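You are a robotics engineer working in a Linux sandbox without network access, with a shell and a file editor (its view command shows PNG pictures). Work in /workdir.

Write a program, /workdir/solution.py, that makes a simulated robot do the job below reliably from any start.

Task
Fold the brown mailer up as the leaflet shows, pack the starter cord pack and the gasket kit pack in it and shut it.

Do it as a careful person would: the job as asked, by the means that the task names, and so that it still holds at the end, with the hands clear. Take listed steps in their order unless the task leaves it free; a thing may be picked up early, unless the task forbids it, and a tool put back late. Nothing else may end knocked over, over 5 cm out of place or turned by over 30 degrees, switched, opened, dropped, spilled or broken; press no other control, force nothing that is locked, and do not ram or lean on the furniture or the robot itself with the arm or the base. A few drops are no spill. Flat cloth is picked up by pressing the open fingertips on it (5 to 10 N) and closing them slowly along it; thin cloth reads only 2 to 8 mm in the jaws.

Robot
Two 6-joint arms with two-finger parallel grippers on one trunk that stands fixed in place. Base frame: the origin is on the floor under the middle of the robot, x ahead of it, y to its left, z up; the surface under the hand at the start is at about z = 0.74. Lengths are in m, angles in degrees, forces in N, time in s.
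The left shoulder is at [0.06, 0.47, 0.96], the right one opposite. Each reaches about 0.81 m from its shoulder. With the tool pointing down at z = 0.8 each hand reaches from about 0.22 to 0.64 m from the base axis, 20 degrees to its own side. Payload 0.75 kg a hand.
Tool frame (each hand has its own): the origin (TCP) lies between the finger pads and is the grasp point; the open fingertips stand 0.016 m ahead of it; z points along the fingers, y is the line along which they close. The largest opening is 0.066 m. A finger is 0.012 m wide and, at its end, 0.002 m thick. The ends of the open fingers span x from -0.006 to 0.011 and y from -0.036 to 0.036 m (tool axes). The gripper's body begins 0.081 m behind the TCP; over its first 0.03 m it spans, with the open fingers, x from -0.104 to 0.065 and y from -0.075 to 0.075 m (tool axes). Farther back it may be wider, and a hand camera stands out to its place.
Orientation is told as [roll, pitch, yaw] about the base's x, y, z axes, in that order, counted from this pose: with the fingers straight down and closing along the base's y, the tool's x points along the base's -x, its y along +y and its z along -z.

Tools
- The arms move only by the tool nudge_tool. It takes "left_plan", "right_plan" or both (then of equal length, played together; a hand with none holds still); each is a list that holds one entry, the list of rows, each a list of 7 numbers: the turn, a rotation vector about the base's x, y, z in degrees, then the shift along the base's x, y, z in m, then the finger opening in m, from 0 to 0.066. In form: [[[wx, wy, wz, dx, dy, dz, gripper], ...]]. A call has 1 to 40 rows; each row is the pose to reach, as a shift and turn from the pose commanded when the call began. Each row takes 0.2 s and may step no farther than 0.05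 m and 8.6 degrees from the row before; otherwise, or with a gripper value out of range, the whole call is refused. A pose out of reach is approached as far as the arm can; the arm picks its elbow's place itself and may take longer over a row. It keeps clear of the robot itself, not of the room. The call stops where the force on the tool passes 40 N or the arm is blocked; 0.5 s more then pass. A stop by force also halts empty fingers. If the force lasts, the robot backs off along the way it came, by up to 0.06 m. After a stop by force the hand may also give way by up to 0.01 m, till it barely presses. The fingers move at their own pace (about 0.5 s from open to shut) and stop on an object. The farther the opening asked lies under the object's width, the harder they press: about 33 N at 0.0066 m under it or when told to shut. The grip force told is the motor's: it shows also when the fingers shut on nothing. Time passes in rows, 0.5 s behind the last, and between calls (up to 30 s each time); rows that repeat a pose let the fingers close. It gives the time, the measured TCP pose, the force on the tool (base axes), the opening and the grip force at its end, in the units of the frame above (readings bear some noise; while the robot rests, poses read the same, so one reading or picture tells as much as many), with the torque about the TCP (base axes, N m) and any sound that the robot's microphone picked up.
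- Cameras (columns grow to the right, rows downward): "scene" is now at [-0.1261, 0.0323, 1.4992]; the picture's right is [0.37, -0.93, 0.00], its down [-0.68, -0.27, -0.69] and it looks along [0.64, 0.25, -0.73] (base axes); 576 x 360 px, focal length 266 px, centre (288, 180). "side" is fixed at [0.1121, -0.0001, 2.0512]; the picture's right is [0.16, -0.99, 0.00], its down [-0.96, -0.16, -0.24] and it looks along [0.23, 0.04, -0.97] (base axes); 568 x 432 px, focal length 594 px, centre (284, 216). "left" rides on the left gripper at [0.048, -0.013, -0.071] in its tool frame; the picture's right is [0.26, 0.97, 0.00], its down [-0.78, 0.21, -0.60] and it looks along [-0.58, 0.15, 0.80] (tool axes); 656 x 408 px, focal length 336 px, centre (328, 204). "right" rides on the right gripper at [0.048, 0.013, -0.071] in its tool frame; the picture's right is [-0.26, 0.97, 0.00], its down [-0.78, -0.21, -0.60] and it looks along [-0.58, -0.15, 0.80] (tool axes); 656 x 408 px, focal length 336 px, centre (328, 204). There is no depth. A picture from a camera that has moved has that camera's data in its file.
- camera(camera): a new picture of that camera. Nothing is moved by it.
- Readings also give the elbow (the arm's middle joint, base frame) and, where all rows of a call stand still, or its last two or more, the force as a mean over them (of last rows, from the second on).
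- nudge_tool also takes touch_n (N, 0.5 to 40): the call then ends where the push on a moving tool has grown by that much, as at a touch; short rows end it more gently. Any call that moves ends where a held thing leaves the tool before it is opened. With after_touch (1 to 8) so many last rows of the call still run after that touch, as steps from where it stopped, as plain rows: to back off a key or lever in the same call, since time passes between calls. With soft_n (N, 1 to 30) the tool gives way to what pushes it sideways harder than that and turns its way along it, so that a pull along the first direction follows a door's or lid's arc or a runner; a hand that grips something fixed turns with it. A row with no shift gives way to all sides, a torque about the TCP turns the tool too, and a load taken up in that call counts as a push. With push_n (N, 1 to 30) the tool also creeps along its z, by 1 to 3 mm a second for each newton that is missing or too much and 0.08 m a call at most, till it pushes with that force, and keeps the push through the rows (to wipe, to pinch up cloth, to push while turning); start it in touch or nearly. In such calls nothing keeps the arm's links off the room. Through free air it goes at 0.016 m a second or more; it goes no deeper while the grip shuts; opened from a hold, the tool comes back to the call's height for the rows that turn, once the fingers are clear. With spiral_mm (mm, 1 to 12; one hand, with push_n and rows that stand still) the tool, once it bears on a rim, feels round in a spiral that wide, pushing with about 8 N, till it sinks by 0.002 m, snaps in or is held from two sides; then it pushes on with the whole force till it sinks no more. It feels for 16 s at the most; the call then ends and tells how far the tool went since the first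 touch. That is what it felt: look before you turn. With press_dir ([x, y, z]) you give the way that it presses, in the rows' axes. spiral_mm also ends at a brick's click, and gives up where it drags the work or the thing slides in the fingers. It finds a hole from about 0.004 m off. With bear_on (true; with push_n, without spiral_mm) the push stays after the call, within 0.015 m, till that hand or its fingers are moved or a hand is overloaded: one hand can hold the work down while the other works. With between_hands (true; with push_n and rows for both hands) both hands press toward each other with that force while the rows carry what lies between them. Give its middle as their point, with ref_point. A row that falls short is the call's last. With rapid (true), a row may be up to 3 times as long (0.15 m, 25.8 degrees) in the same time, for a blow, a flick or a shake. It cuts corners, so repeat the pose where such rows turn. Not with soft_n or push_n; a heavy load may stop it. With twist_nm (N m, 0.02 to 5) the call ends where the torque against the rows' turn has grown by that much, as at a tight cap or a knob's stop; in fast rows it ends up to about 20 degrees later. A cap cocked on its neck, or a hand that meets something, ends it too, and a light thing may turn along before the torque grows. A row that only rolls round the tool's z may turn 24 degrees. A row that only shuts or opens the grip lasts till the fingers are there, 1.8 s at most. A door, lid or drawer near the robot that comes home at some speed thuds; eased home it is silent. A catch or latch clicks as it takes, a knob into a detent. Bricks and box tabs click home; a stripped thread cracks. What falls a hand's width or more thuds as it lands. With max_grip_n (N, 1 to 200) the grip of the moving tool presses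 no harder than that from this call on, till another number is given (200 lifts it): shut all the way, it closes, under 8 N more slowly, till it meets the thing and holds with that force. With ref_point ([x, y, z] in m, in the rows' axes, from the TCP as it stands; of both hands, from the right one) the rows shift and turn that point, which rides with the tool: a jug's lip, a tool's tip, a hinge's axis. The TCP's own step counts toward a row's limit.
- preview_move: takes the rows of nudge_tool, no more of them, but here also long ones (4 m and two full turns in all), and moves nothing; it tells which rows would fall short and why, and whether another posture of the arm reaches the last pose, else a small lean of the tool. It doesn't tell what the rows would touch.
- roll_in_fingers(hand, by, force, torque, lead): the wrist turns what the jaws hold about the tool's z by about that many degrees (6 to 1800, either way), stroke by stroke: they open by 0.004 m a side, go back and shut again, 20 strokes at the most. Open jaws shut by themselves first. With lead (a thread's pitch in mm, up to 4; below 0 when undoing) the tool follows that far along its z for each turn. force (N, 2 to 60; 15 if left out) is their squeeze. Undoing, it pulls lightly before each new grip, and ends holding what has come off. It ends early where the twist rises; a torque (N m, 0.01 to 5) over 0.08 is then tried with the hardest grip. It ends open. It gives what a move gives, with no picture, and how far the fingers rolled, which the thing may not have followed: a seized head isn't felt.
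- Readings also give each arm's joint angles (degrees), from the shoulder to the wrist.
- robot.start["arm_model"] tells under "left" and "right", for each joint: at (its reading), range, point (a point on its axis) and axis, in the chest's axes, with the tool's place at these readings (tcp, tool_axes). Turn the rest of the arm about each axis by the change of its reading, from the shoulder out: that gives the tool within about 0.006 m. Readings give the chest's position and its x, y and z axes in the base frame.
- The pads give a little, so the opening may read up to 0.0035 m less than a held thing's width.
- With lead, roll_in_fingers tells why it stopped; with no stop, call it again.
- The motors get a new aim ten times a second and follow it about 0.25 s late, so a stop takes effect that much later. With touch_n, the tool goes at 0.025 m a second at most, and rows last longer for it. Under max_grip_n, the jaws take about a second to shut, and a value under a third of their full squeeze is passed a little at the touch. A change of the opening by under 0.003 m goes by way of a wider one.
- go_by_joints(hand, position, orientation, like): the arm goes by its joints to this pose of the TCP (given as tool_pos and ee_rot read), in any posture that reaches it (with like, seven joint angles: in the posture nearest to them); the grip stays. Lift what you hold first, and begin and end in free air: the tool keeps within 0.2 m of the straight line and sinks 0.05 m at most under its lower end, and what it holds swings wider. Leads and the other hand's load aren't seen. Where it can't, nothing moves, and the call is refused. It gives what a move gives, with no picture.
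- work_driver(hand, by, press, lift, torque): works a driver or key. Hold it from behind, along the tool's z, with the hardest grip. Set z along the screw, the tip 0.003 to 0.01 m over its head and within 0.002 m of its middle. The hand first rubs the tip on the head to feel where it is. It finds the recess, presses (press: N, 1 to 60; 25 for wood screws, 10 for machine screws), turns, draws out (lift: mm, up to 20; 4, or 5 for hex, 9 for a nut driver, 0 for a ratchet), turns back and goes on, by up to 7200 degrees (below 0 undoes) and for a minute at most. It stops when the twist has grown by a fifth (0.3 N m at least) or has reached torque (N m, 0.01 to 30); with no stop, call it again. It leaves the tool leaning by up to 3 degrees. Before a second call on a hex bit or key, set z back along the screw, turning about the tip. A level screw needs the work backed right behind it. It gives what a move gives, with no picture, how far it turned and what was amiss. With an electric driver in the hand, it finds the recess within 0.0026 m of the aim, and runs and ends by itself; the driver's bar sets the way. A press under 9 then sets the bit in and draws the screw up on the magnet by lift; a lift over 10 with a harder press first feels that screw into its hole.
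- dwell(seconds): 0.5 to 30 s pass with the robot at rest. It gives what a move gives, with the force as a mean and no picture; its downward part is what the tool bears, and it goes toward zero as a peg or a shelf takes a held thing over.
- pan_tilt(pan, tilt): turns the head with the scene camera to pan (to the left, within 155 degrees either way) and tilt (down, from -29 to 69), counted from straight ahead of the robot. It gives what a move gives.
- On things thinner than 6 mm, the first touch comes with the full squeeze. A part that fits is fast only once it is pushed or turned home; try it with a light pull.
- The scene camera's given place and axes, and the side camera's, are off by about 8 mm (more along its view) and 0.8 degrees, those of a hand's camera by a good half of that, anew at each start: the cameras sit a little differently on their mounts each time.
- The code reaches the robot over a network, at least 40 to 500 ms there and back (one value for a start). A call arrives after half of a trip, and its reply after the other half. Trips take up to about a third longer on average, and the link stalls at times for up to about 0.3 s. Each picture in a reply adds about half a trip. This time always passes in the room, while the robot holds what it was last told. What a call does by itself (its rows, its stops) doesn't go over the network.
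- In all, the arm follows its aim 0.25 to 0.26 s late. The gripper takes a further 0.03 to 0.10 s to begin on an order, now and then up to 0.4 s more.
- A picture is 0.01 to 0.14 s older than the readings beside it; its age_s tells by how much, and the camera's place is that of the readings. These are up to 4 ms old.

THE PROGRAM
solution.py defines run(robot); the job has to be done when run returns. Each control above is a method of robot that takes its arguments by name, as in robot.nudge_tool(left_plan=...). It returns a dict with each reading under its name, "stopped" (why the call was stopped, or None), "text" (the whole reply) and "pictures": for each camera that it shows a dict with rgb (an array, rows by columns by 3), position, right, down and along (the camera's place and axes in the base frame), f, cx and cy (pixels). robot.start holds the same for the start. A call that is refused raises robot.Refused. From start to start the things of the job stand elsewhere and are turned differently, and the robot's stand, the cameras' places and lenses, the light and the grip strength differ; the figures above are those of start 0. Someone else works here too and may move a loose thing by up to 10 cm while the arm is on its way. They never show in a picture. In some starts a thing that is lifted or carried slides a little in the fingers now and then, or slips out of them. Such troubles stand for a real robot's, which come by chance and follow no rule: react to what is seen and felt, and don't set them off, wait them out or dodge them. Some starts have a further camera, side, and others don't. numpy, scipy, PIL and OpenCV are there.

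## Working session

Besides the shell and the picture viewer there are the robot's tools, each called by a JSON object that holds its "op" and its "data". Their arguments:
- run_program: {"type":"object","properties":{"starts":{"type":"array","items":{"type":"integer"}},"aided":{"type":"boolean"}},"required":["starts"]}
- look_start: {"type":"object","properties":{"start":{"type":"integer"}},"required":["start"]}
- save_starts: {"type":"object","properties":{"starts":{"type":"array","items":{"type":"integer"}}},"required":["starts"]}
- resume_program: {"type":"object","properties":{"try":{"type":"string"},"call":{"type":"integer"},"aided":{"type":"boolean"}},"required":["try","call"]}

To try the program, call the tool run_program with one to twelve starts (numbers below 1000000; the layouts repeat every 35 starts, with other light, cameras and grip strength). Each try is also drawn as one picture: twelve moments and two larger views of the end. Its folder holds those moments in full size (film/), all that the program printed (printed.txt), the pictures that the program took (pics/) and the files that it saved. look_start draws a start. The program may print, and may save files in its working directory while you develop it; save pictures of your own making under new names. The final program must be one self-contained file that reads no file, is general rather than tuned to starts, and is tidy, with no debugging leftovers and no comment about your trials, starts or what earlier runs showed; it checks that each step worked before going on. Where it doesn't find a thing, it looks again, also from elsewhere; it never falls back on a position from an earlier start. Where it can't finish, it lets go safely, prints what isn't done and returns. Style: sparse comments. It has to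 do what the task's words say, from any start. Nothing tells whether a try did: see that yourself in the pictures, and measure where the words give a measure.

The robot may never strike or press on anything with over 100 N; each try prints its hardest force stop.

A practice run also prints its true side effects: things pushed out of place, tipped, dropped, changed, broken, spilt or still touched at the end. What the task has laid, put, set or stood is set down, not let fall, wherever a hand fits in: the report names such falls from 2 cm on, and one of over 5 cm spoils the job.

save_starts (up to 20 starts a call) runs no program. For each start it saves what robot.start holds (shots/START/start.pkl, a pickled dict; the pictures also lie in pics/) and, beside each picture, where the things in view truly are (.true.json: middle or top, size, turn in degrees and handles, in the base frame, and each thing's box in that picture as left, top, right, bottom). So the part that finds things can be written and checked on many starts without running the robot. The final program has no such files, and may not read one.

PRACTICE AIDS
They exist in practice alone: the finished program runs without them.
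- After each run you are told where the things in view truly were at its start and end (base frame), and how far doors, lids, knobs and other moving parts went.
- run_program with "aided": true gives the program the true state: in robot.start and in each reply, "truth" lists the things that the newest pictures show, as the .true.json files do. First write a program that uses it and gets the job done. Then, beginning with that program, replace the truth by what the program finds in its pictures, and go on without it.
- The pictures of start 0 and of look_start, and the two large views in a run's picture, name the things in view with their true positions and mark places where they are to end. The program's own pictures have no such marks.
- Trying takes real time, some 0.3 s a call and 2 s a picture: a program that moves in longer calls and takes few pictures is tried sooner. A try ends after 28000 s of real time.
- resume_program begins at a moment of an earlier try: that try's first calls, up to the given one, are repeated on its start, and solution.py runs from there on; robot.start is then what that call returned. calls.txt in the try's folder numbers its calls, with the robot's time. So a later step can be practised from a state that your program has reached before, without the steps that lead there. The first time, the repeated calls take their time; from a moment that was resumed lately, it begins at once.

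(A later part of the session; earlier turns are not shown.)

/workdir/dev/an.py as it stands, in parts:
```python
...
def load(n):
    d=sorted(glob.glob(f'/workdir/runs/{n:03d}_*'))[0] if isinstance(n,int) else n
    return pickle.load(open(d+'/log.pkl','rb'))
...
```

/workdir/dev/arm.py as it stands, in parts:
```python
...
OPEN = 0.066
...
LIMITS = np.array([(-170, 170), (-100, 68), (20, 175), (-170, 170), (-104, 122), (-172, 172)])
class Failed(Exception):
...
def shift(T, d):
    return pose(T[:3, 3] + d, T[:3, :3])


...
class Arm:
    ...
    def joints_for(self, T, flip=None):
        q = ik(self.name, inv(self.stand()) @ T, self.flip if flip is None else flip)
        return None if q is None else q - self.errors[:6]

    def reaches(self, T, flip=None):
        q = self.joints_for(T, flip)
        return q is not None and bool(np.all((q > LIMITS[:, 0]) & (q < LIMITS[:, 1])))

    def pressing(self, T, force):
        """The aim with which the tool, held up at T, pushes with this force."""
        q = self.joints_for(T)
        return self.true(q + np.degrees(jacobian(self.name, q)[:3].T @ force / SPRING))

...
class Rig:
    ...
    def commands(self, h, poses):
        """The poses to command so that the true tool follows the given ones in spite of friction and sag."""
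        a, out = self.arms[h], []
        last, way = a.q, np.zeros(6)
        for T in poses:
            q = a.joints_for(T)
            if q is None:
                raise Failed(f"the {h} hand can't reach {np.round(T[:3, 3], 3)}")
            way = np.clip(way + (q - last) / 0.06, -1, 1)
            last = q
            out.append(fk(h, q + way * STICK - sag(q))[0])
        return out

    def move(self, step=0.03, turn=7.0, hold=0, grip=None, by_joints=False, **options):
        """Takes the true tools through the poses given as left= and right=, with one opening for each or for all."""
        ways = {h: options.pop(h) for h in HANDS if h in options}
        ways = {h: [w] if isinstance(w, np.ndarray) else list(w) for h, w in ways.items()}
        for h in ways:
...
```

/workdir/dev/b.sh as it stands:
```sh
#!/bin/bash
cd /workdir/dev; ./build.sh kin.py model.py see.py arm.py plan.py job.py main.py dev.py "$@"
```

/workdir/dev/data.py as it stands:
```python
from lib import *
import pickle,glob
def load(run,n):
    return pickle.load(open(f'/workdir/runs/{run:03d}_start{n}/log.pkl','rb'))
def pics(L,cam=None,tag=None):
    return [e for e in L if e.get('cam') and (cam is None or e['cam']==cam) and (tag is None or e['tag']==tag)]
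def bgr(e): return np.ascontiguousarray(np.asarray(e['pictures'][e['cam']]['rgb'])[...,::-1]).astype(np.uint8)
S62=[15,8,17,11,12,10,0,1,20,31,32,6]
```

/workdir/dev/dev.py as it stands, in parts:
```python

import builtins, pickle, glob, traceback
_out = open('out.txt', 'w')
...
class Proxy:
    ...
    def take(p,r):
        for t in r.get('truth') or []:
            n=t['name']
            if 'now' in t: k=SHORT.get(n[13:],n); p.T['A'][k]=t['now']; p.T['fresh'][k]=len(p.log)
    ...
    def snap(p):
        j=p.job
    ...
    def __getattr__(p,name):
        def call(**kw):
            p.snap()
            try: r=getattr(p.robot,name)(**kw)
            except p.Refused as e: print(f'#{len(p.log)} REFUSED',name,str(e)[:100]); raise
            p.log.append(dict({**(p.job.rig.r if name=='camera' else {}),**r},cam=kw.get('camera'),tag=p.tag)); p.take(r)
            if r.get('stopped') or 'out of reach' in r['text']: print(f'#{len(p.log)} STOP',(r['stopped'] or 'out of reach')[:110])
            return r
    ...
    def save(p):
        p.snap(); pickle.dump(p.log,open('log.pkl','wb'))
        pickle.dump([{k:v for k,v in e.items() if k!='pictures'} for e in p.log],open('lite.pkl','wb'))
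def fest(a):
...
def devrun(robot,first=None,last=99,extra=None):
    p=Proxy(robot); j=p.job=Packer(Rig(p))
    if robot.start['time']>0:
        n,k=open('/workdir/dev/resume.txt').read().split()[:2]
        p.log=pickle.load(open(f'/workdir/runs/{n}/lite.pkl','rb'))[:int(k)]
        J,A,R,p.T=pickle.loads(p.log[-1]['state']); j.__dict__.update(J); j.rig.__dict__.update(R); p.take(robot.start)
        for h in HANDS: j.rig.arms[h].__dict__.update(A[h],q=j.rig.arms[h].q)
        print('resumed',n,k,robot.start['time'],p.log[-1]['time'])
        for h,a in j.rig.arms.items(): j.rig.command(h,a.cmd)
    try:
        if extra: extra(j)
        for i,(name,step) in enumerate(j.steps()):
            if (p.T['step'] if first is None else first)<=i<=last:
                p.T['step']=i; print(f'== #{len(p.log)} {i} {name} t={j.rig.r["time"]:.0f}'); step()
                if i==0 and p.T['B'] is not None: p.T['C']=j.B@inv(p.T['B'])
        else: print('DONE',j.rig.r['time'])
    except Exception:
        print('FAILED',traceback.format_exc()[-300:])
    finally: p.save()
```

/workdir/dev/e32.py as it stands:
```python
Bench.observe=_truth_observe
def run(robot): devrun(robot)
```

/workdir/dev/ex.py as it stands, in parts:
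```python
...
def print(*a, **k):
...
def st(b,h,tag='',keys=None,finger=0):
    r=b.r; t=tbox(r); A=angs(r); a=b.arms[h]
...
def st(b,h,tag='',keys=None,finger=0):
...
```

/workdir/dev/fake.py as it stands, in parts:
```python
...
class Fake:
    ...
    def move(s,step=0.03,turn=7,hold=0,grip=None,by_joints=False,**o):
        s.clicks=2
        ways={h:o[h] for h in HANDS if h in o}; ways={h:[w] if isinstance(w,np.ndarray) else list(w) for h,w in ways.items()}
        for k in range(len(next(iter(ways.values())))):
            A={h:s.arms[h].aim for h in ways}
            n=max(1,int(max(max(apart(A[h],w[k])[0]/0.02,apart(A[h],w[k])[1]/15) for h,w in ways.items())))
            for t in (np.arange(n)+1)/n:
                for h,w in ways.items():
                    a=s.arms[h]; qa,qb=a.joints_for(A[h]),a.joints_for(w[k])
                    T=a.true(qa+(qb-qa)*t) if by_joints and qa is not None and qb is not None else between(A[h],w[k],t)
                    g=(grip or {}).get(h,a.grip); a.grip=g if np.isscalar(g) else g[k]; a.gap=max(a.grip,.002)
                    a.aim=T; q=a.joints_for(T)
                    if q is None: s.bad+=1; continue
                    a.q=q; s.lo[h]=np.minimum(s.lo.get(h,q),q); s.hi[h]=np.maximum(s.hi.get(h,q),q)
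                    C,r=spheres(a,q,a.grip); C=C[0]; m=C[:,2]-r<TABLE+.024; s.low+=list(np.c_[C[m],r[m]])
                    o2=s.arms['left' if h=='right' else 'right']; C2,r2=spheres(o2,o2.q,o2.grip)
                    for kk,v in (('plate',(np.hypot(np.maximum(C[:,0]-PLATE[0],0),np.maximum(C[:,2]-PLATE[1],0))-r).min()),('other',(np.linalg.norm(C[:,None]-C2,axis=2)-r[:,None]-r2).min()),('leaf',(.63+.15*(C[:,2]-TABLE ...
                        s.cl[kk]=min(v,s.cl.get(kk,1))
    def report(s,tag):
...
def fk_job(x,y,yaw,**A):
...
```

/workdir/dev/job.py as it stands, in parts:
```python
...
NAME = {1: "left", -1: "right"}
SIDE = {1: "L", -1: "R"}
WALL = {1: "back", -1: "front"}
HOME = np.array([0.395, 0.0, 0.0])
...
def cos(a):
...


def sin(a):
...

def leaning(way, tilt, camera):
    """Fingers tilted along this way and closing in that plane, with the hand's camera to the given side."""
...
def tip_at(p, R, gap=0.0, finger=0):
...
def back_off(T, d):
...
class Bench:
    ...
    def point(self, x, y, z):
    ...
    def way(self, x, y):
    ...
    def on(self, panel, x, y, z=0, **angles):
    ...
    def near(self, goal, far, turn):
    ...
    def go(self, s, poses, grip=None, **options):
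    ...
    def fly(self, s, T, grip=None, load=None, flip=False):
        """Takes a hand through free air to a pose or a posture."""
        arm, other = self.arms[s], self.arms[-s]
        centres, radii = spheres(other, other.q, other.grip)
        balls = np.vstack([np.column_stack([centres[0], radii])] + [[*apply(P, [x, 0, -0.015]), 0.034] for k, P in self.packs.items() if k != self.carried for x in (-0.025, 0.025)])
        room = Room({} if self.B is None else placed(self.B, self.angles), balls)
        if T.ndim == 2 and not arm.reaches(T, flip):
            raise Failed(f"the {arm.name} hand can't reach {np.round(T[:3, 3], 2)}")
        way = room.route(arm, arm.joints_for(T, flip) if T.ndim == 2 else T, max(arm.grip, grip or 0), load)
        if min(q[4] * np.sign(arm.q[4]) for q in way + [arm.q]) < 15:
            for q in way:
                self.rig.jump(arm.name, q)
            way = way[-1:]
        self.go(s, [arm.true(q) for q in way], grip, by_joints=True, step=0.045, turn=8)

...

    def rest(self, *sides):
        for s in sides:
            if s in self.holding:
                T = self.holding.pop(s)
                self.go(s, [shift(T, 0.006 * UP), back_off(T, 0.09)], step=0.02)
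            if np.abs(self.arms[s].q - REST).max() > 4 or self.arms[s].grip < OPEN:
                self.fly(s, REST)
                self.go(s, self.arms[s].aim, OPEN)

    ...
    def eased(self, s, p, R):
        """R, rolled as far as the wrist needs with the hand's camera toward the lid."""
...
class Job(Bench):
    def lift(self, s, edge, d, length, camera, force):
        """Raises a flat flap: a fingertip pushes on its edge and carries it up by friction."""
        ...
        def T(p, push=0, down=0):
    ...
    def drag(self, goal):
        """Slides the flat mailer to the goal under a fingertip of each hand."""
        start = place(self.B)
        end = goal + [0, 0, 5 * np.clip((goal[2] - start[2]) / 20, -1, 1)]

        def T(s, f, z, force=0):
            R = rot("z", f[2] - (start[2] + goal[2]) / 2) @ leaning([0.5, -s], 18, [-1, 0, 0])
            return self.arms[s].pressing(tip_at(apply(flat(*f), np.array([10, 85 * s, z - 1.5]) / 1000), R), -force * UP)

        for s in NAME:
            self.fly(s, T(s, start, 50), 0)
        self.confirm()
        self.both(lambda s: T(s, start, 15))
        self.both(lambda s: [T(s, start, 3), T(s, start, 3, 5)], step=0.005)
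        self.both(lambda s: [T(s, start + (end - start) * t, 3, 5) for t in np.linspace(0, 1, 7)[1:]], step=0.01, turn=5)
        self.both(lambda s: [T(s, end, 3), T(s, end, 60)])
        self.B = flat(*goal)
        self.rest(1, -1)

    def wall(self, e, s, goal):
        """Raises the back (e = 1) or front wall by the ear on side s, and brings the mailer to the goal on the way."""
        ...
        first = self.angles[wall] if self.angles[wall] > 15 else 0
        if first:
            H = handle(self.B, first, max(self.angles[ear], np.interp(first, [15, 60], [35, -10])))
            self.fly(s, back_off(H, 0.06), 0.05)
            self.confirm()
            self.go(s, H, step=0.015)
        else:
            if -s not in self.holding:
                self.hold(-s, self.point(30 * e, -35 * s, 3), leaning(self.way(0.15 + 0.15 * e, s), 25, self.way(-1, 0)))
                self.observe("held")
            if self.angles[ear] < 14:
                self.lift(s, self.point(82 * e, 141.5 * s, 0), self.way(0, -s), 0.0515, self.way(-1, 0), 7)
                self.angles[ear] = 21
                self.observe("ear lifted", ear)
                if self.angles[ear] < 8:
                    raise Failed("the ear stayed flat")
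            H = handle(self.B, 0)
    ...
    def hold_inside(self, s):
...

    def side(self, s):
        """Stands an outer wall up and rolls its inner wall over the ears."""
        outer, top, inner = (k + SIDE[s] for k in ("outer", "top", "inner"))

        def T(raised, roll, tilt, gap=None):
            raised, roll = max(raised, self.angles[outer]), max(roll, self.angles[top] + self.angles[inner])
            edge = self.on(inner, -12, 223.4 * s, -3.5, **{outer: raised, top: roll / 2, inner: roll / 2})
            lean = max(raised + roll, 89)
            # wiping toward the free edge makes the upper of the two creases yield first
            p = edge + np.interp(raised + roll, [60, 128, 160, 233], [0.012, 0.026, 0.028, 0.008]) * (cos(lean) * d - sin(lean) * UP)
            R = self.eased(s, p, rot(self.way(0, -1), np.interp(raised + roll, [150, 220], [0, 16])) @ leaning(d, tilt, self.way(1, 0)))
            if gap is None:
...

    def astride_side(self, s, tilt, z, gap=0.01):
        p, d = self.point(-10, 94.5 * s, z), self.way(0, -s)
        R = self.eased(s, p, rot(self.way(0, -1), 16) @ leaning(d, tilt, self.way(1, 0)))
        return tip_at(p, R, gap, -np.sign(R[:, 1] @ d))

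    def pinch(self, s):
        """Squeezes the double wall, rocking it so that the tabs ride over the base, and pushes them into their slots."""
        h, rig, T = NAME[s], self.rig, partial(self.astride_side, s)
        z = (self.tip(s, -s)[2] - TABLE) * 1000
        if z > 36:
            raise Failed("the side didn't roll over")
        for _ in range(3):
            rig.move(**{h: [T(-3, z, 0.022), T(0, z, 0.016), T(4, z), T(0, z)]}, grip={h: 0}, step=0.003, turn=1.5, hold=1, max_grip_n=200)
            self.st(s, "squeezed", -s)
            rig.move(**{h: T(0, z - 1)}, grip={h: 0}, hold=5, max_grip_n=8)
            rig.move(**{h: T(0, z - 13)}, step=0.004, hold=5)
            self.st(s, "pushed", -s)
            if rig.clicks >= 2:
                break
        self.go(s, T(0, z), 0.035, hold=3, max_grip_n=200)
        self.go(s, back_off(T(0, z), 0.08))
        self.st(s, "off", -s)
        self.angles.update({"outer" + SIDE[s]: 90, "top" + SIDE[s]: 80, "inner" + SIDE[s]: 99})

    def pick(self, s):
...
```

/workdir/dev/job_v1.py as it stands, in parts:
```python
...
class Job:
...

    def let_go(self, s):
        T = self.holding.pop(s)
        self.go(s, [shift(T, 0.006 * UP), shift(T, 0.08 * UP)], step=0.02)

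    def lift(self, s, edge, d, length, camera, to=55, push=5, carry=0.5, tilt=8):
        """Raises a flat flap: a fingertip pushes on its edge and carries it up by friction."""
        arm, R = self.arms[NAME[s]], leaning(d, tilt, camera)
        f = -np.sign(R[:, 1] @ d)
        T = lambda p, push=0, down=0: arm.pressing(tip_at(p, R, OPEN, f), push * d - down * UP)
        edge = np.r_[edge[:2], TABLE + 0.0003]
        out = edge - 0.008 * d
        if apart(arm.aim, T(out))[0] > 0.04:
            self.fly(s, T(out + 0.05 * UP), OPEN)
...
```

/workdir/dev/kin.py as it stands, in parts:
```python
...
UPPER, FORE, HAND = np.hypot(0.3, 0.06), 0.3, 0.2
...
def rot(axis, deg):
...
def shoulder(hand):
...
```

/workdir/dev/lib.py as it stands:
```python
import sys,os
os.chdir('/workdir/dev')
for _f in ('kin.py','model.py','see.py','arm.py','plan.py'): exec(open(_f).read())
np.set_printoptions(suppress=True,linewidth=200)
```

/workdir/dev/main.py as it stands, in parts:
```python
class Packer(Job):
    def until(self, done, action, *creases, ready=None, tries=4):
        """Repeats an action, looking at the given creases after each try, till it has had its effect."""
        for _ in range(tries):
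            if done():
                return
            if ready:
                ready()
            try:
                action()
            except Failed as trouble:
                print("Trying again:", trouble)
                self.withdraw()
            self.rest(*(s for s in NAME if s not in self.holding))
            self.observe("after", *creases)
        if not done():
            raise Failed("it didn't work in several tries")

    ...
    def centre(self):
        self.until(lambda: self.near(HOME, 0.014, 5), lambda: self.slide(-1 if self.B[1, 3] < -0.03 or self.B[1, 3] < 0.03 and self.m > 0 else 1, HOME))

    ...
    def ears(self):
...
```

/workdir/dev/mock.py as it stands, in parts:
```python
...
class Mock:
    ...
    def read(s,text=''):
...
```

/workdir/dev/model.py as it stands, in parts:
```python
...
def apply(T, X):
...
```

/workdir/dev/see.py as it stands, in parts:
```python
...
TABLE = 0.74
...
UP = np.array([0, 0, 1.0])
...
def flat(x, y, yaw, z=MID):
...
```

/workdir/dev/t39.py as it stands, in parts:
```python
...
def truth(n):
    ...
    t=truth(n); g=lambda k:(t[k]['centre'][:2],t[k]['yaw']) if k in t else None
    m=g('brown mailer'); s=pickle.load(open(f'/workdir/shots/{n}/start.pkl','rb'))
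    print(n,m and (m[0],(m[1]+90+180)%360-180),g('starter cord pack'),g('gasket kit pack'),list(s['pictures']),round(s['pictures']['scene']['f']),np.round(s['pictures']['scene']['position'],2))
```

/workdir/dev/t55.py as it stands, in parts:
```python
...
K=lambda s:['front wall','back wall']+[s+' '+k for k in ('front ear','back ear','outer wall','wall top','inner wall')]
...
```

```bash
cd /workdir/dev; cat > t58.py <<'E'
import pickle,sys,re,numpy as np
from t55 import K
for run in sys.argv[1:]:
    L=pickle.load(open(f'/workdir/runs/{run}/lite.pkl','rb')); seen=set()
    for l in open(f'/workdir/runs/{run}/out.txt'):
        m=re.match(r'#(\d+) (risen|down) ([lr]) tip (\S+) push (\S+) (F\d+) (g\d+) (\S+)',l)
        if m and (m[2],m[3]) not in seen and (m[2]=='risen' or ('risen',m[3]) in seen):
            seen.add((m[2],m[3])); e=L[int(m[1])-1]; T={t['name'][13:]:t['now'] for t in e.get('truth') or [] if 'now' in t}
            print(run[4:].ljust(8),m[1],m[2].ljust(5),m[3],' '.join(f"{T.get(k,np.nan):6.1f}" for k in K('left' if m[3]=='l' else 'right')),*m.groups()[3:])
E
python3 t58.py 065_start8 065_start17 065_start1 065_start10 065_start12 065_start15; sed -n '/== .* 6 roll/,$p' ../runs/065_start15/out.txt | head -16 | cut -c1-200;  sed -n '/== .* 6 roll/,$p' ../runs/065_start1/out.txt | head -14 | cut -c1-200
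```

```text
start8   334 risen l   86.8   85.1   89.0   88.9   85.7   13.0   35.9 (-10,131,72) (-0,-1,-2) F10 g66 box(0,0,0)
start8   335 down  l   86.7   85.3   89.4   89.4   89.1   95.2   66.3 (-2,97,23) (1,-5,-12) F32 g26 box(1,-1,0)
start8   372 risen r   86.6    nan   90.8   89.6   71.7   42.6   27.4 (-12,-132,72) (1,3,-4) F12 g66 box(-0,-0,0)
start8   373 down  r   86.6   85.2   89.4   89.4   89.0   94.3   64.4 (-6,-97,20) (0,0,0) F12 g29 box(0,1,0)
start17  330 risen l   85.9   84.2   89.2   89.2   88.1   14.8   28.8 (-10,131,72) (-1,-0,-1) F11 g66 box(-0,-0,-0)
start17  331 down  l   85.7   84.3   89.4   89.3   88.9   88.3   74.9 (-4,97,24) (2,-5,-13) F35 g26 box(2,-2,-0)
start17  371 risen r   85.6    nan   88.6   91.1   76.5   16.7   48.4 (-10,-132,73) (0,1,-3) F11 g66 box(-0,0,0)
start17  374 down  r   85.5   84.3   90.0   89.9   90.4   24.1  133.3 (-3,-96,25) (0,-0,0) F2 g26 box(2,2,0)
start1   360 risen l   86.8   86.0   88.9   87.2   73.8   15.8   54.2 (-11,131,72) (0,-1,-2) F12 g66 box(0,-0,-0)
start1   363 down  l   86.8   86.0   90.0   90.0   90.4   22.2  135.4 (-3,96,25) (-0,0,0) F7 g26 box(3,-1,-0)
start10  372 risen l   86.8   85.5   89.0   87.1   73.4   19.5   52.3 (-10,130,71) (-1,1,-0) F12 g66 box(0,0,-0)
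start10  375 down  l   86.7   85.5   90.0   89.9   90.4   24.1  134.3 (-4,95,24) (-0,0,0) F5 g26 box(3,-2,-0)
start12  310 risen l   86.3   85.7   89.8   87.2   70.7   15.4   60.8 (-12,131,70) (0,-1,-1) F13 g66 box(-0,-0,-0)
start12  313 down  l   86.3   85.7   90.0   89.9   90.4   24.0  134.3 (-3,95,24) (0,-0,0) F2 g27 box(4,-2,-1)
start15  328 risen l   86.7   86.2   90.2   88.6   73.8   17.6   53.1 (-10,131,71) (-0,-0,-1) F11 g66 box(0,0,0)
start15  329 down  l   86.7   86.2   90.1   90.0   90.5   28.1  133.2 (-4,97,20) (1,-4,-9) F31 g27 box(1,-2,0)
== #316 6 roll the left side t=687
#319 pushed l tip (1,224,-1) push (-1,-6,-1) F17 g66 box(-0,-1,0)  
#320 lifted l tip (2,200,49) push (-1,-4,-3) F9 g66 box(-0,-1,-1) innerL=37 topL=15 
#325 OBS side lifted (393,-2,-0) innerL=13 topL=0
#328 risen l tip (-10,131,71) push (-0,-0,-1) F11 g66 box(0,0,0) innerL=53 outerL=74 topL=18 
#329 down l tip (-4,97,20) push (1,-4,-9) F31 g27 box(1,-2,0) innerL=133 outerL=90 topL=28 
#330 squeezed l tip (-8,95,20) push (-1,0,1) F10 g8 box(-1,0,1) innerL=120 topL=60 
#332 pushed l tip (-8,95,12) push (1,-2,-5) F14 g9 box(-1,0,1)  
#333 squeezed l tip (-12,96,13) push (-2,2,8) F8 g8 box(-3,1,3)  
#335 pushed l tip (-11,96,11) push (3,-3,-6) F18 g9 box(-3,1,2)  
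#336 squeezed l tip (-12,96,14) push (-1,1,6) F11 g8 box(-3,2,3) t1  
#338 pushed l tip (-10,96,12) push (3,-3,-6) F16 g9 box(-3,1,2)  
#340 off l tip (-31,106,99) push (0,-0,-1) F12 g35 box(-3,1,2) fearL=88 innerL=72 outerL=52 topL=34 
#346 OBS after (390,-1,2) 
#349 risen l tip (-7,110,32) push (0,-2,-1) F13 g66 box(-0,-0,0) innerL=77 outerL=66 
#350 down l tip (-2,100,36) push (3,-3,-22) F39 g56 box(4,-3,0) back=92 bearL=119 innerL=116 outerL=80 topL=1 
== #318 6 roll the left side t=619
#321 pushed l tip (-2,223,-1) push (-0,-5,-2) F18 g66 box(-0,-1,-0)  
#322 lifted l tip (-4,194,46) push (-0,0,1) F7 g66 box(-0,-1,-0) innerL=2 topL=-2 
#327 OBS side lifted (391,-2,1) 
Trying again: the side stayed flat
#335 OBS after (391,-2,1) 
#338 pushed l tip (-2,224,-1) push (0,-6,-2) F22 g66 box(0,-0,-0)  
#339 lifted l tip (-1,201,49) push (-1,-4,-3) F9 g66 box(1,-1,-1) innerL=38 topL=14 
#344 OBS side lifted (392,-3,-0) innerL=14 topL=-1
#347 STOP stopped in row 4 (left hand): the force on the tool passed its limit at 40 N (the readings are from after the 
Trying again: the left hand was stopped
#357 OBS after (392,-3,-0) 
#360 risen l tip (-11,131,72) push (0,-1,-2) F12 g66 box(0,-0,-0) innerL=54 outerL=74 topL=16 
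#361 STOP stopped in row 19 (left hand): the held thing left the tool; the commanded pose is now the measured one
```

```bash
cd /workdir/runs; tail -22 065_start20/out.txt | cut -c1-170; sed -n '/== .* 2 raise/,/== .* 3 raise/p' 065_start10/out.txt | tail -22 | cut -c1-150; sed -n '/== .* 8 pack/,$p' 065_start8/out.txt | cut -c1-150
```

```text
== #0 0 find the mailer t=0
#64 calibrated 17/17 1.7 3.7 l tip (-5,57,286) push (-6,1,-2) F1 g66 box(-6,-3,0)  
== #64 1 find the packs t=130
#68 OBS start (342,236,-22) 
== #68 2 raise the front wall t=139
#73 OBS over pack -1 (342,236,-22) 
#75 gripped r tip (147,-383,8) push (0,-0,0) F11 g48 box(0,0,0)  
#78 down r tip (372,-421,11) push (1,1,-4) F8 g47 box(0,0,0)  
#86 OBS after (342,236,-22) 
FAILED G))
                                    ~~~~~~~~^^^^^^^^^^^^^^
  File "solution.py", line 69, in jacobian
    T, e, w = fk(hand, q)
              ~~^^^^^^^^^
  File "solution.py", line 40, in fk
    R1 = rot("z", s * q[0])
                      ~^^^
TypeError: 'NoneType' object is not subscriptable

#107 OBS after (338,34,30) 
#112 OBS confirm (338,34,30) 
#118 OBS held (337,36,30) 
#121 pushed r tip (-84,-140,-2) push (-0,7,-1) F17 g66 box(1,2,0)  
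#122 lifted r tip (-84,-118,41) push (1,4,-6) F8 g66 box(1,2,0) fearR=54 
#127 OBS ear lifted (337,38,30) fearR=24
#130 STOP stopped in row 6 (left hand): the force on the tool passed its limit at 40 N (the readings are from after the 
Trying again: the right hand was stopped
#140 OBS after (334,41,30) fearR=32
#147 OBS confirm (333,55,28) 
Trying again: the mailer has been moved
#155 OBS after (333,55,28) 
#161 OBS confirm (333,55,28) 
#174 OBS after (335,25,36) 
#179 OBS confirm (335,25,36) 
#185 OBS held (334,27,35) 
#188 gripped r tip (-91,-105,21) push (4,1,-3) F9 g2 box(-0,1,-0) fearR=49 
#192 front r tip (-28,-120,34) push (-2,0,-4) F18 g3 box(3,-6,2) t2 back=2 fearL=-7 fearR=-24 front=142 
#194 return r tip (-50,-122,34) push (0,-1,0) F14 g2 box(5,-8,-2) t1 back=-0 fearR=-8 front=107 
#196 off r tip (-46,-169,71) push (0,-0,0) F6 g40 box(5,-8,-2) fearR=-4 front=86 
#202 OBS after (343,23,33) 
== #202 3 raise the back wall t=363
== #385 8 pack the starter cord t=863
#393 OBS before pack (387,11,1) 
#398 OBS over pack 1 (387,11,1) 
#400 gripped l tip (105,387,9) push (-1,0,-1) F12 g50 box(0,-0,0)  
#406 OBS carried 1 (387,11,1) 
#407 down l tip (4,30,18) push (3,-2,-6) F12 g50 box(0,-0,0)  
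#415 OBS after (387,13,0) 
== #415 9 pack the gasket kit t=914
#419 OBS before pack (387,13,0) 
#424 OBS confirm (387,13,0) 
#426 gripped r tip (-58,-38,39) push (-0,0,-1) F7 g2 box(1,-1,0)  
#429 slid r tip (-62,-39,84) push (-1,-0,3) F6 g30 box(-1,1,0)  
#435 OBS after (394,1,0) 
#440 OBS over pack -1 (394,1,0) 
#442 gripped r tip (126,-298,9) push (0,0,-1) F16 g48 box(-0,0,0)  
#448 OBS carried -1 (394,1,0) 
#449 down r tip (8,-31,13) push (1,1,-1) F5 g48 box(-0,0,0)  
#457 OBS after (394,0,0) 
== #457 10 crease the tuck flap t=979
#463 OBS confirm (394,0,0) 
#465 gripped l tip (74,36,207) push (-1,1,-0) F8 g2 box(0,0,0)  
#466 twisted l tip (59,37,166) push (1,-1,-5) F12 g2 box(0,2,-1) t10 lid=4 tuck=104 
#470 off l tip (35,86,209) push (-6,9,5) F12 g30 box(-1,2,-1) lid=-1 tuck=58 
#476 OBS after (393,2,-1) 
== #476 11 shut the lid t=1023
#484 OBS confirm (393,2,-1) 
#486 gripped l tip (69,118,123) push (-1,0,-0) F11 g2 box(7,0,0) lid=4 
#486 gripped r tip (69,-118,123) push (-1,-0,-0) F5 g2 box(7,0,0)  
#488 pushed l tip (31,76,124) push (-4,-3,2) F13 g5 box(4,0,0) wingL=97 wingR=97 
#488 pushed r tip (30,-76,123) push (-2,4,2) F15 g5 box(4,0,0)  
#490 eased l tip (-6,83,83) push (2,-1,-1) F12 g4 box(4,1,0) wingL=87 wingR=87 
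#490 eased r tip (-5,-83,84) push (1,-0,-0) F7 g2 box(4,1,0)  
#492 left wing l tip (-53,96,84) push (1,-2,1) F13 g26 box(4,0,0) lid=40 
#496 OBS wings in (397,2,-1) 
#504 OBS over lid (398,2,-1) back=88
#505 astride(39.8, 62.4) l tip (-13,21,133) push (-1,-0,-0) F19 g63 box(-1,-1,1) tuck=67 
#507 left wing r tip (-58,-88,81) push (1,1,1) F13 g26 box(-1,-1,1)  
#515 OBS astride (395,1,0) 
#516 astride(70, 101) l tip (-29,19,84) push (2,-3,-4) F7 g48 box(2,0,0) lid=68 tuck=99 
#520 OBS tucked (397,1,0) 
#521 astride(72,) l tip (-41,18,93) push (-0,-0,-2) F12 g66 box(-2,0,0)  
#522 astride(98,) l tip (-47,18,63) push (2,-3,-7) F11 g65 box(-2,0,0) lid=94 tuck=85 
#524 astride(75,) l tip (-45,20,82) push (-1,2,3) F7 g66 box(-2,0,0)  
#531 OBS after (395,1,0) 
DONE 1131.9
```

```bash
cd /workdir/dev; cat > t59.py <<'E'
import pickle,sys,re,glob,numpy as np
for d in sorted(glob.glob('/workdir/runs/06[45]_*')):
    L=pickle.load(open(d+'/lite.pkl','rb')); out=[]
    for l in open(d+'/out.txt'):
        m=re.match(r'#(\d+) OBS (held|held inside) \(',l)
        if m:
            i=int(m[1]); h=min(('left','right'),key=lambda h:L[i-1][h+'_tool_pos'][2]); z=L[i-1][h+'_tool_pos'][2]; F=[]
            for e in L[i-4:]:
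                if e[h+'_tool_pos'][2]>z+.008: break
                F.append(np.linalg.norm(e[h+'_ft_force']))
            out.append(f"{h[0]}{'i'*(len(m[2])>4)} q5={L[i-1][h+'_joint angles'][5]:.0f} {F[0]:.0f}/{max(F):.0f}")
    print(d[-11:],' | '.join(out))
E
python3 t59.py
```

```text
/064_start1 
064_start10 l q5=17 17/18 | r q5=50 22/22 | li q5=34 20/20 | ri q5=34 17/23
064_start15 r q5=22 17/18 | l q5=50 23/23 | li q5=35 18/18 | ri q5=33 21/21
/064_start8 l q5=20 20/20 | r q5=49 18/20 | r q5=48 16/20 | li q5=33 20/20 | ri q5=34 18/22 | li q5=32 17/20
/065_start1 r q5=13 17/20 | l q5=49 20/20 | li q5=35 21/21 | ri q5=33 20/23
065_start10 l q5=12 18/21 | l q5=14 18/18 | r q5=48 23/23 | li q5=34 16/19 | ri q5=36 19/22
065_start12 l q5=14 17/19 | r q5=48 16/20 | li q5=33 21/21 | ri q5=35 15/21
065_start15 r q5=14 19/19 | l q5=49 16/21 | li q5=35 19/19 | ri q5=33 17/23 | ri q5=33 21/21
065_start17 l q5=16 17/19 | r q5=47 18/21 | li q5=35 14/18 | ri q5=35 19/21 | li q5=34 19/21 | li q5=35 17/21
065_start20 
065_start31 
/065_start8 l q5=13 20/20 | r q5=48 16/21 | li q5=33 19/19 | ri q5=35 20/21 | li q5=31 15/18
```

```bash
cd /workdir/dev
python3 - <<'E'
s=open('arm.py').read()
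s=s.replace('''        return None if q is None else q - self.errors[:6]

    def reaches(self, T, flip=None):
        q = self.joints_for(T, flip)
        return q is not None and bool(np.all((q > LIMITS[:, 0]) & (q < LIMITS[:, 1])))
''','''        if q is None:
            raise Failed(f"the {self.name} hand can't reach {np.round(T[:3, 3], 2)}")
        return q - self.errors[:6]

    def reaches(self, T, flip=None):
        try:
            q = self.joints_for(T, flip)
        except Failed:
            return False
        return bool(np.all((q > LIMITS[:, 0]) & (q < LIMITS[:, 1])))
''')
s=s.replace('''            if q is None:
                raise Failed(f"the {h} hand can't reach {np.round(T[:3, 3], 3)}")
''','')
open('arm.py','w').write(s)

s=open('job.py').read()
s=s.replace('''        arm, other = self.arms[s], self.arms[-s]
''','''        arm, other = self.arms[s], self.arms[-s]
        self.let_go(s)
''')
s=s.replace('''    def rest(self, *sides):
        for s in sides:
            if s in self.holding:
                T = self.holding.pop(s)
                self.go(s, [shift(T, 0.006 * UP), back_off(T, 0.09)], step=0.02)
''','''    def let_go(self, s):
        if s in self.holding:
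            T = self.holding.pop(s)
            self.go(s, [shift(T, 0.006 * UP), back_off(T, 0.09)], step=0.02)

    def review(self, tag, *creases):
        self.rest(*(s for s in NAME if s not in self.holding))
        self.observe(tag, *creases)

    def rest(self, *sides):
        for s in sides:
''')
a=s.index('        def T(s, f, z, force=0):'); b=s.index('        for s in NAME:\n            self.fly(s, T(s, start, 50), 0)')
s=s[:a]+'''        def T(s, f, z, force=0):
            R = rot("z", f[2] - (start[2] + goal[2]) / 2) @ leaning([0.5, -s], 18, [-1, 0, 0])
            return self.arms[s].pressing(tip_at(apply(flat(*f), np.array([*spots[s], z - 1.5]) / 1000), R), -force * UP)

        def handy(s, x, y):
            ends = [apply(flat(*f), [x / 1000, y * s / 1000, 0]) for f in (start, end)]
            return all(0.29 < p[0] < 0.53 and 0.24 < np.linalg.norm((p - shoulder(NAME[s]))[:2]) < 0.62 for p in ends)

        choices = [(10, 85), (10, 135), (10, 200), (45, 135), (45, 200), (85, 85), (85, 125), (140, 75), (180, 110)]
        spots = {s: next(((x, y * s) for x, y in choices if handy(s, x, y)), (85, 85 * s)) for s in NAME}
        self.rest(1, -1)
'''+s[b:]
s=s.replace('''        self.B = flat(*goal)
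        self.rest(1, -1)
''','''        self.B = flat(*goal)
''')
s=s.replace("leaning(self.way(0.15 + 0.15 * e, s), 25, self.way(-1, 0)))","leaning(self.way(0.2 + 0.1 * e, s), 20 + 5 * e, self.way(-1, 0)))")
a=s.index('    def side(self'); b=s.index('    def astride_side(self')
s=s[:a]+'''    def on_flap(self, s, angles, depth, tilt=24, gap=0.0, force=0, off=0):
        """The pose and opening with which the leading finger bears on a side flap, its tip that far from the free edge."""
        d, lean = self.way(0, -s), max(sum(angles), 89)
        along, across = sin(lean) * UP - cos(lean) * d, sin(lean) * d + cos(lean) * UP
        p = self.on(FLAP[s][2], -12, 223.4 * s, -3.5, **dict(zip(FLAP[s], angles))) - depth * along - off * across
        p[2] = max(p[2], TABLE + 0.004)
        R = self.eased(s, p, rot(self.way(0, -1), np.interp(sum(angles), [150, 220], [0, 16])) @ leaning(d, tilt, self.way(1, 0)))
        if gap is None:
            gap = min(OPEN, ((p - self.point(0, 94.7 * s, 0)) @ d - 0.001) / cos(tilt))
        return self.arms[s].pressing(tip_at(p, R, gap, np.sign(R[:, 1] @ d)), force * across), gap

    def flap(self, s):
        return np.array([self.angles[k] for k in FLAP[s]])

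    def side(self, s):
        """Stands an outer wall up and rolls its inner wall over the ears."""
        T = partial(self.on_flap, s)

        def begin(depth, gap=0.0):
            first = T(self.flap(s), depth, gap=gap, off=0.018)[0]
            self.fly(s, shift(first, 0.03 * UP), gap)
            self.go(s, first, step=0.015)
            return self.flap(s)

        def through(steps, **options):
            self.go(s, *zip(*steps), step=0.007, **options)
            self.st(s, "through", s)

        def expect(*angles):
            self.angles.update(zip(FLAP[s], angles))

        self.hold_inside(-s)
        if self.flap(s).sum() < 11:
            self.lift(s, self.point(0, 223.4 * s, 0), self.way(0, -s), 0.064, self.way(1, 0), 5.5)
            expect(0, 2, 14)
            self.observe("side lifted", FLAP[s][2])
            if self.flap(s).sum() < 10:
                raise Failed("the side stayed flat")
        if self.flap(s)[0] < 35:
            now = begin(0.012)
            through(T(np.maximum(now, a), 0.012) for a in [now, (5, 5, 22), (16, 8, 22), (30, 10, 23), (45, 11, 24), (60, 12, 26), (75, 13, 27), (90, 13, 28)])
            through([T((70, 8, 22), 0.012), T((50, 3, 16), 0.012), T((45, 3, 16), 0.012, off=0.02)])
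            expect(47, 3, 15)
            self.review("side stood", FLAP[s][0])
        # the upper of the two close creases yields only to a push right next to them
        now = begin(0.048)
        up, over = np.array([90, now[1] + 5, now[2] + 6]), np.array([90, 72, now[2] + 6])
        rest = np.array([52, 35, now[2]])
        through([T(a, 0.048) for a in np.linspace(now, up, 5)] + [T(a, 0.048, force=7) for a in np.linspace(up, over, 7)[1:]], hold=5)
        through([T(a, 0.048) for a in np.linspace(over, rest, 4)[1:]] + [T(rest, 0.048, off=0.025)])
        expect(*rest)
        self.review("side creased", FLAP[s][0])
        now = begin(0.014, OPEN)
        up = np.array([90, now[1] + 10, now[2] + 4])
        through(T(a, 0.014, gap=OPEN) for a in np.linspace(now, up, 5))
        rolls = np.linspace(up[1] + up[2], max(143, up[1] + up[2]), 7)[1:]
        tops = np.minimum(np.interp(rolls, [60, 110, 143], [42, 82, 93]), rolls - up[2])
        steps = [T((90, t, r - t), np.interp(r, [80, 143], [0.014, 0.01]), np.interp(r, [80, 100, 143], [24, 22, 8]), OPEN if r < 80 else None) for r, t in zip(rolls, tops)]
        poses, gaps = zip(*steps, (self.astride_side(s, 3, 18, 0.032), 0.032), (self.astride_side(s, -3, 11, 0.026), 0.026))
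        self.rig.clicks = 0
        self.rig.move(**{NAME[s]: poses}, grip={NAME[s]: gaps}, step=0.006, hold=2)
        self.st(s, "down", -s)
        self.pinch(s)
        expect(90, 80, 99)

'''+s[b:]
s=s.replace('''        self.angles.update({"outer" + SIDE[s]: 90, "top" + SIDE[s]: 80, "inner" + SIDE[s]: 99})
''','')
s=s.replace('''WALL = {1''','''FLAP = {s: tuple(k + SIDE[s] for k in ("outer", "top", "inner")) for s in SIDE}
WALL = {1''')
open('job.py','w').write(s)

s=open('main.py').read()
s=s.replace('''            self.rest(*(s for s in NAME if s not in self.holding))
            self.observe("after", *creases)''','''            self.review("after", *creases)''')
s=s.replace('''        outer, top, inner = (k + SIDE[s] for k in ("outer", "top", "inner"))
        self.until(lambda: self.angles[outer] > 84 and self.angles[top] + self.angles[inner] > 165, lambda: self.side(s), outer, ready=self.make_room)''','''        self.until(lambda: self.flap(s)[0] > 84 and self.flap(s).sum() > 255, lambda: self.side(s), FLAP[s][0], ready=self.make_room)''')
s=s.replace("self.near(HOME, 0.014, 5)","self.near(HOME, 0.018, 5)")
open('main.py','w').write(s)

s=open('dev.py').read()
s=s.replace('''        p.snap(); pickle.dump(p.log,open('log.pkl','wb'))
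''','''        p.snap(); P=[(i,{**e['pictures'][e['cam']],'rgb':cv2.imencode('.png',np.asarray(e['pictures'][e['cam']]['rgb'],np.uint8))[1]}) for i,e in enumerate(p.log) if e.get('cam') and 'pictures' in e]
        for k in range(0,len(P),60): pickle.dump(dict(P[k:k+60]),open(f'pics{k//60}.pkl','wb'))
''')
s=s.replace("            p.log.append(dict({**(p.job.rig.r if name=='camera' else {}),**r},cam=kw.get('camera'),tag=p.tag)); p.take(r)",
"            p.log.append(dict({**(p.job.rig.r if name=='camera' else {}),**r},cam=kw.get('camera'),tag=p.tag)); p.take(r)\n            if name!='camera': p.log[-1].pop('pictures',0)")
s=s.replace("print('FAILED',traceback.format_exc()[-300:])","print('FAILED',' < '.join(f'{f.name}:{f.lineno}' for f in traceback.extract_tb(sys.exc_info()[2])[::-1][:6]),repr(sys.exc_info()[1]))").replace("import builtins,","import sys, builtins,")
open('dev.py','w').write(s)
s=open('data.py').read()
s=s.replace('''    return pickle.load(open(f'/workdir/runs/{run:03d}_start{n}/log.pkl','rb'))''','''    d=f'/workdir/runs/{run:03d}_start{n}/'
    if os.path.exists(d+'log.pkl'): return pickle.load(open(d+'log.pkl','rb'))
    L=pickle.load(open(d+'lite.pkl','rb'))
    for f in glob.glob(d+'pics*.pkl'):
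        for i,p in pickle.load(open(f,'rb')).items(): L[i]['pictures']={L[i]['cam']:{**p,'rgb':cv2.imdecode(p['rgb'],1)}}
    return L''')
open('data.py','w').write(s)
s=open('fake.py').read()
s=s.replace("a=s.arms[h]; qa,qb=a.joints_for(A[h]),a.joints_for(w[k])","a=s.arms[h]; qa,qb=a.joints_for(A[h]),a.joints_for(w[k])")
open('fake.py','w').write(s)
E
./b.sh e32.py; export OMP_NUM_THREADS=1; python3 mock.py 10; grep -E "Trying|FAILED|DONE|STOP" /tmp/mock/out.txt | tail -7; sed -n '/== .* 6 roll/,/== .* 7 roll/p' /tmp/mock/out.txt | cut -c1-120
cat > t57.py <<'E'
from fake import *
from t39 import truth
for m in (1,-1):
  for d in ((0,0,0),(-.012,0,0),(0,.012*m,5*m)):
    j=fk_job(*(np.array([.335,.02*m,35*m])+d)); print('front',m,d); j.wall(-1,-m,np.array([.34,.02*m,35*m]))
j=fk_job(.395,0,0,front=86,back=86,fearL=90,fearR=90,bearL=90,bearR=90); print('side'); j.side(1); j.side(-1)
j.angles.update(outerR=52,topR=34,innerR=72); print('again'); j.side(-1)
for n in range(35):
    t=truth(n)['brown mailer']; y=t['yaw']+90; m=1 if y>0 else -1
    j=fk_job(*t['centre'][:2],y)
    try: j.drag(np.array([.335,.02*m,35*m])); j.rig.report(f'drag {n}')
    except Failed as e: print(n,e)
E
python3 t57.py
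```

```text
mock 527 calls 849 s sim, 38 s real
DONE 848.7999999999997
== #296 6 roll the left side t=513
#299 pushed l tip (-0,211,-0) push (-2,3,2) F0 g66 box(0,0,-0)  
#300 lifted l tip (-1,178,53) push (0,-0,-5) F0 g66 box(0,0,-0)  
#305 OBS side lifted (390,-1,1) innerL=14 topL=2
#308 through l tip (-13,61,104) push (-2,5,7) F0 g2 box(0,-0,-0)  
#309 through l tip (-11,192,97) push (3,-5,-9) F0 g2 box(0,-0,-0)  
#315 OBS side stood (390,-1,1) outerL=47
#318 through l tip (-18,79,66) push (4,-5,-9) F0 g2 box(0,0,-0)  
#319 through l tip (-13,158,82) push (4,-6,-10) F0 g2 box(0,0,-0)  
#325 OBS side creased (389,-1,1) outerL=52 topL=35
#328 through l tip (-12,47,86) push (-3,6,9) F0 g66 box(0,0,-0)  
#329 down l tip (-11,95,5) push (-2,2,7) F0 g26 box(0,0,-0)  
#330 squeezed l tip (-11,91,-2) push (-2,3,8) F0 g2 box(0,0,-0)  
#332 pushed l tip (-11,90,-15) push (-3,4,9) F0 g2 box(0,0,-0)  
#334 off l tip (-34,108,87) push (4,-4,-8) F0 g35 box(0,0,-0)  
#340 OBS after (389,-1,1) innerL=99 outerL=90 topL=80
== #340 7 roll the right side t=593
[0, 1, 2, 3, 4, 5, 6, 7, 8, 9, 10, 11, 12, 13, 14, 15, 16, 17, 18, 19, 20, 21, 22, 23, 24, 25, 26, 27, 28, 29, 30, 31, 32, 33, 34]
front 1 (0, 0, 0)
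front 1 (-0.012, 0, 0)
front 1 (0, 0.012, 5)
front -1 (0, 0, 0)
front -1 (-0.012, 0, 0)
front -1 (0, -0.012, -5)
side
   through  lq6 -170..-72
   down  other -8
   squeezed  other -6
   pushed  other 5
   off  other 6
   through  rq6 -170..-72
   down  other -8
   squeezed  other -6
   pushed  other 5
   off  other 6
again
   down  other -8
   squeezed  other -6
   pushed  other 5
   off  other 6
   drag 12  lq5 15..75
   drag 14  lq5 12..75
   drag 15  lq5 8..74
20 the right hand can't reach [0.38 0.12 0.8 ]
```

```bash
cd /workdir/dev; sed -i 's/\[:2\]) < 0.62 for p in ends/[:2]) < 0.585 for p in ends/' job.py; sed -i 's/^print(.*)$//' t39.py; python3 t57.py 2>&1 | grep -A30 again | tail -n +6; ./b.sh e32.py; python3 mock.py -20; tail -1 /tmp/mock/out.txt
```

```text
   drag 11  rq5 14..78
   drag 12  lq5 15..75
14 the right hand can't reach [0.46 0.1  0.8 ]
   drag 15  lq5 8..74 rq5 12..78
20 the right hand can't reach [0.38 0.12 0.8 ]
mock 561 calls 887 s sim, 39 s real
DONE 887.3999999999996
```

```bash
cd /workdir/dev; python3 - <<'E'
s=open('job.py').read()
a=s.index('        def T(s, f, z, force=0):'); b=s.index('        self.rest(1, -1)\n        for s in NAME:\n            self.fly(s, T(s, start, 50), 0)')
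s=s[:a]+'''        def touch(s, spot, f, z):
            R = rot("z", f[2] - (start[2] + goal[2]) / 2) @ leaning([0.5, -s], 18, [-1, 0, 0])
            return tip_at(apply(flat(*f), np.array([spot[0], spot[1] * s, z - 1.5]) / 1000), R)

        def margin(s, spot):
            poses = np.array([touch(s, spot, f, 0) for f in (start, end)])
            wrists = np.linalg.norm(poses[:, :3, 3] - HAND * poses[:, :3, 2] - shoulder(NAME[s]), axis=1)
            return min(poses[:, 0, 3].min() - 0.29, 0.54 - poses[:, 0, 3].max(), 0.58 - wrists.max(), wrists.min() - 0.25, 0)

        def T(s, f, z, force=0):
            return self.arms[s].pressing(touch(s, spots[s], f, z), -force * UP)

        choices = [(10, 85), (10, 135), (10, 200), (40, 135), (40, 205), (85, 85), (85, 125), (140, 75), (180, 110), (-30, 205)]
        spots = {s: max(choices, key=partial(margin, s)) for s in NAME}
'''+s[b:]
open('job.py','w').write(s)
E
python3 t57.py 2>&1 | grep -A30 again | tail -n +6; ./b.sh e32.py; python3 mock.py -20; tail -1 /tmp/mock/out.txt
```

```text
   drag 12  lq5 15..75
   drag 14  lq5 12..75
   drag 15  lq5 8..74
   drag 20  rq5 13..79
mock 561 calls 887 s sim, 37 s real
DONE 887.3999999999996
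```

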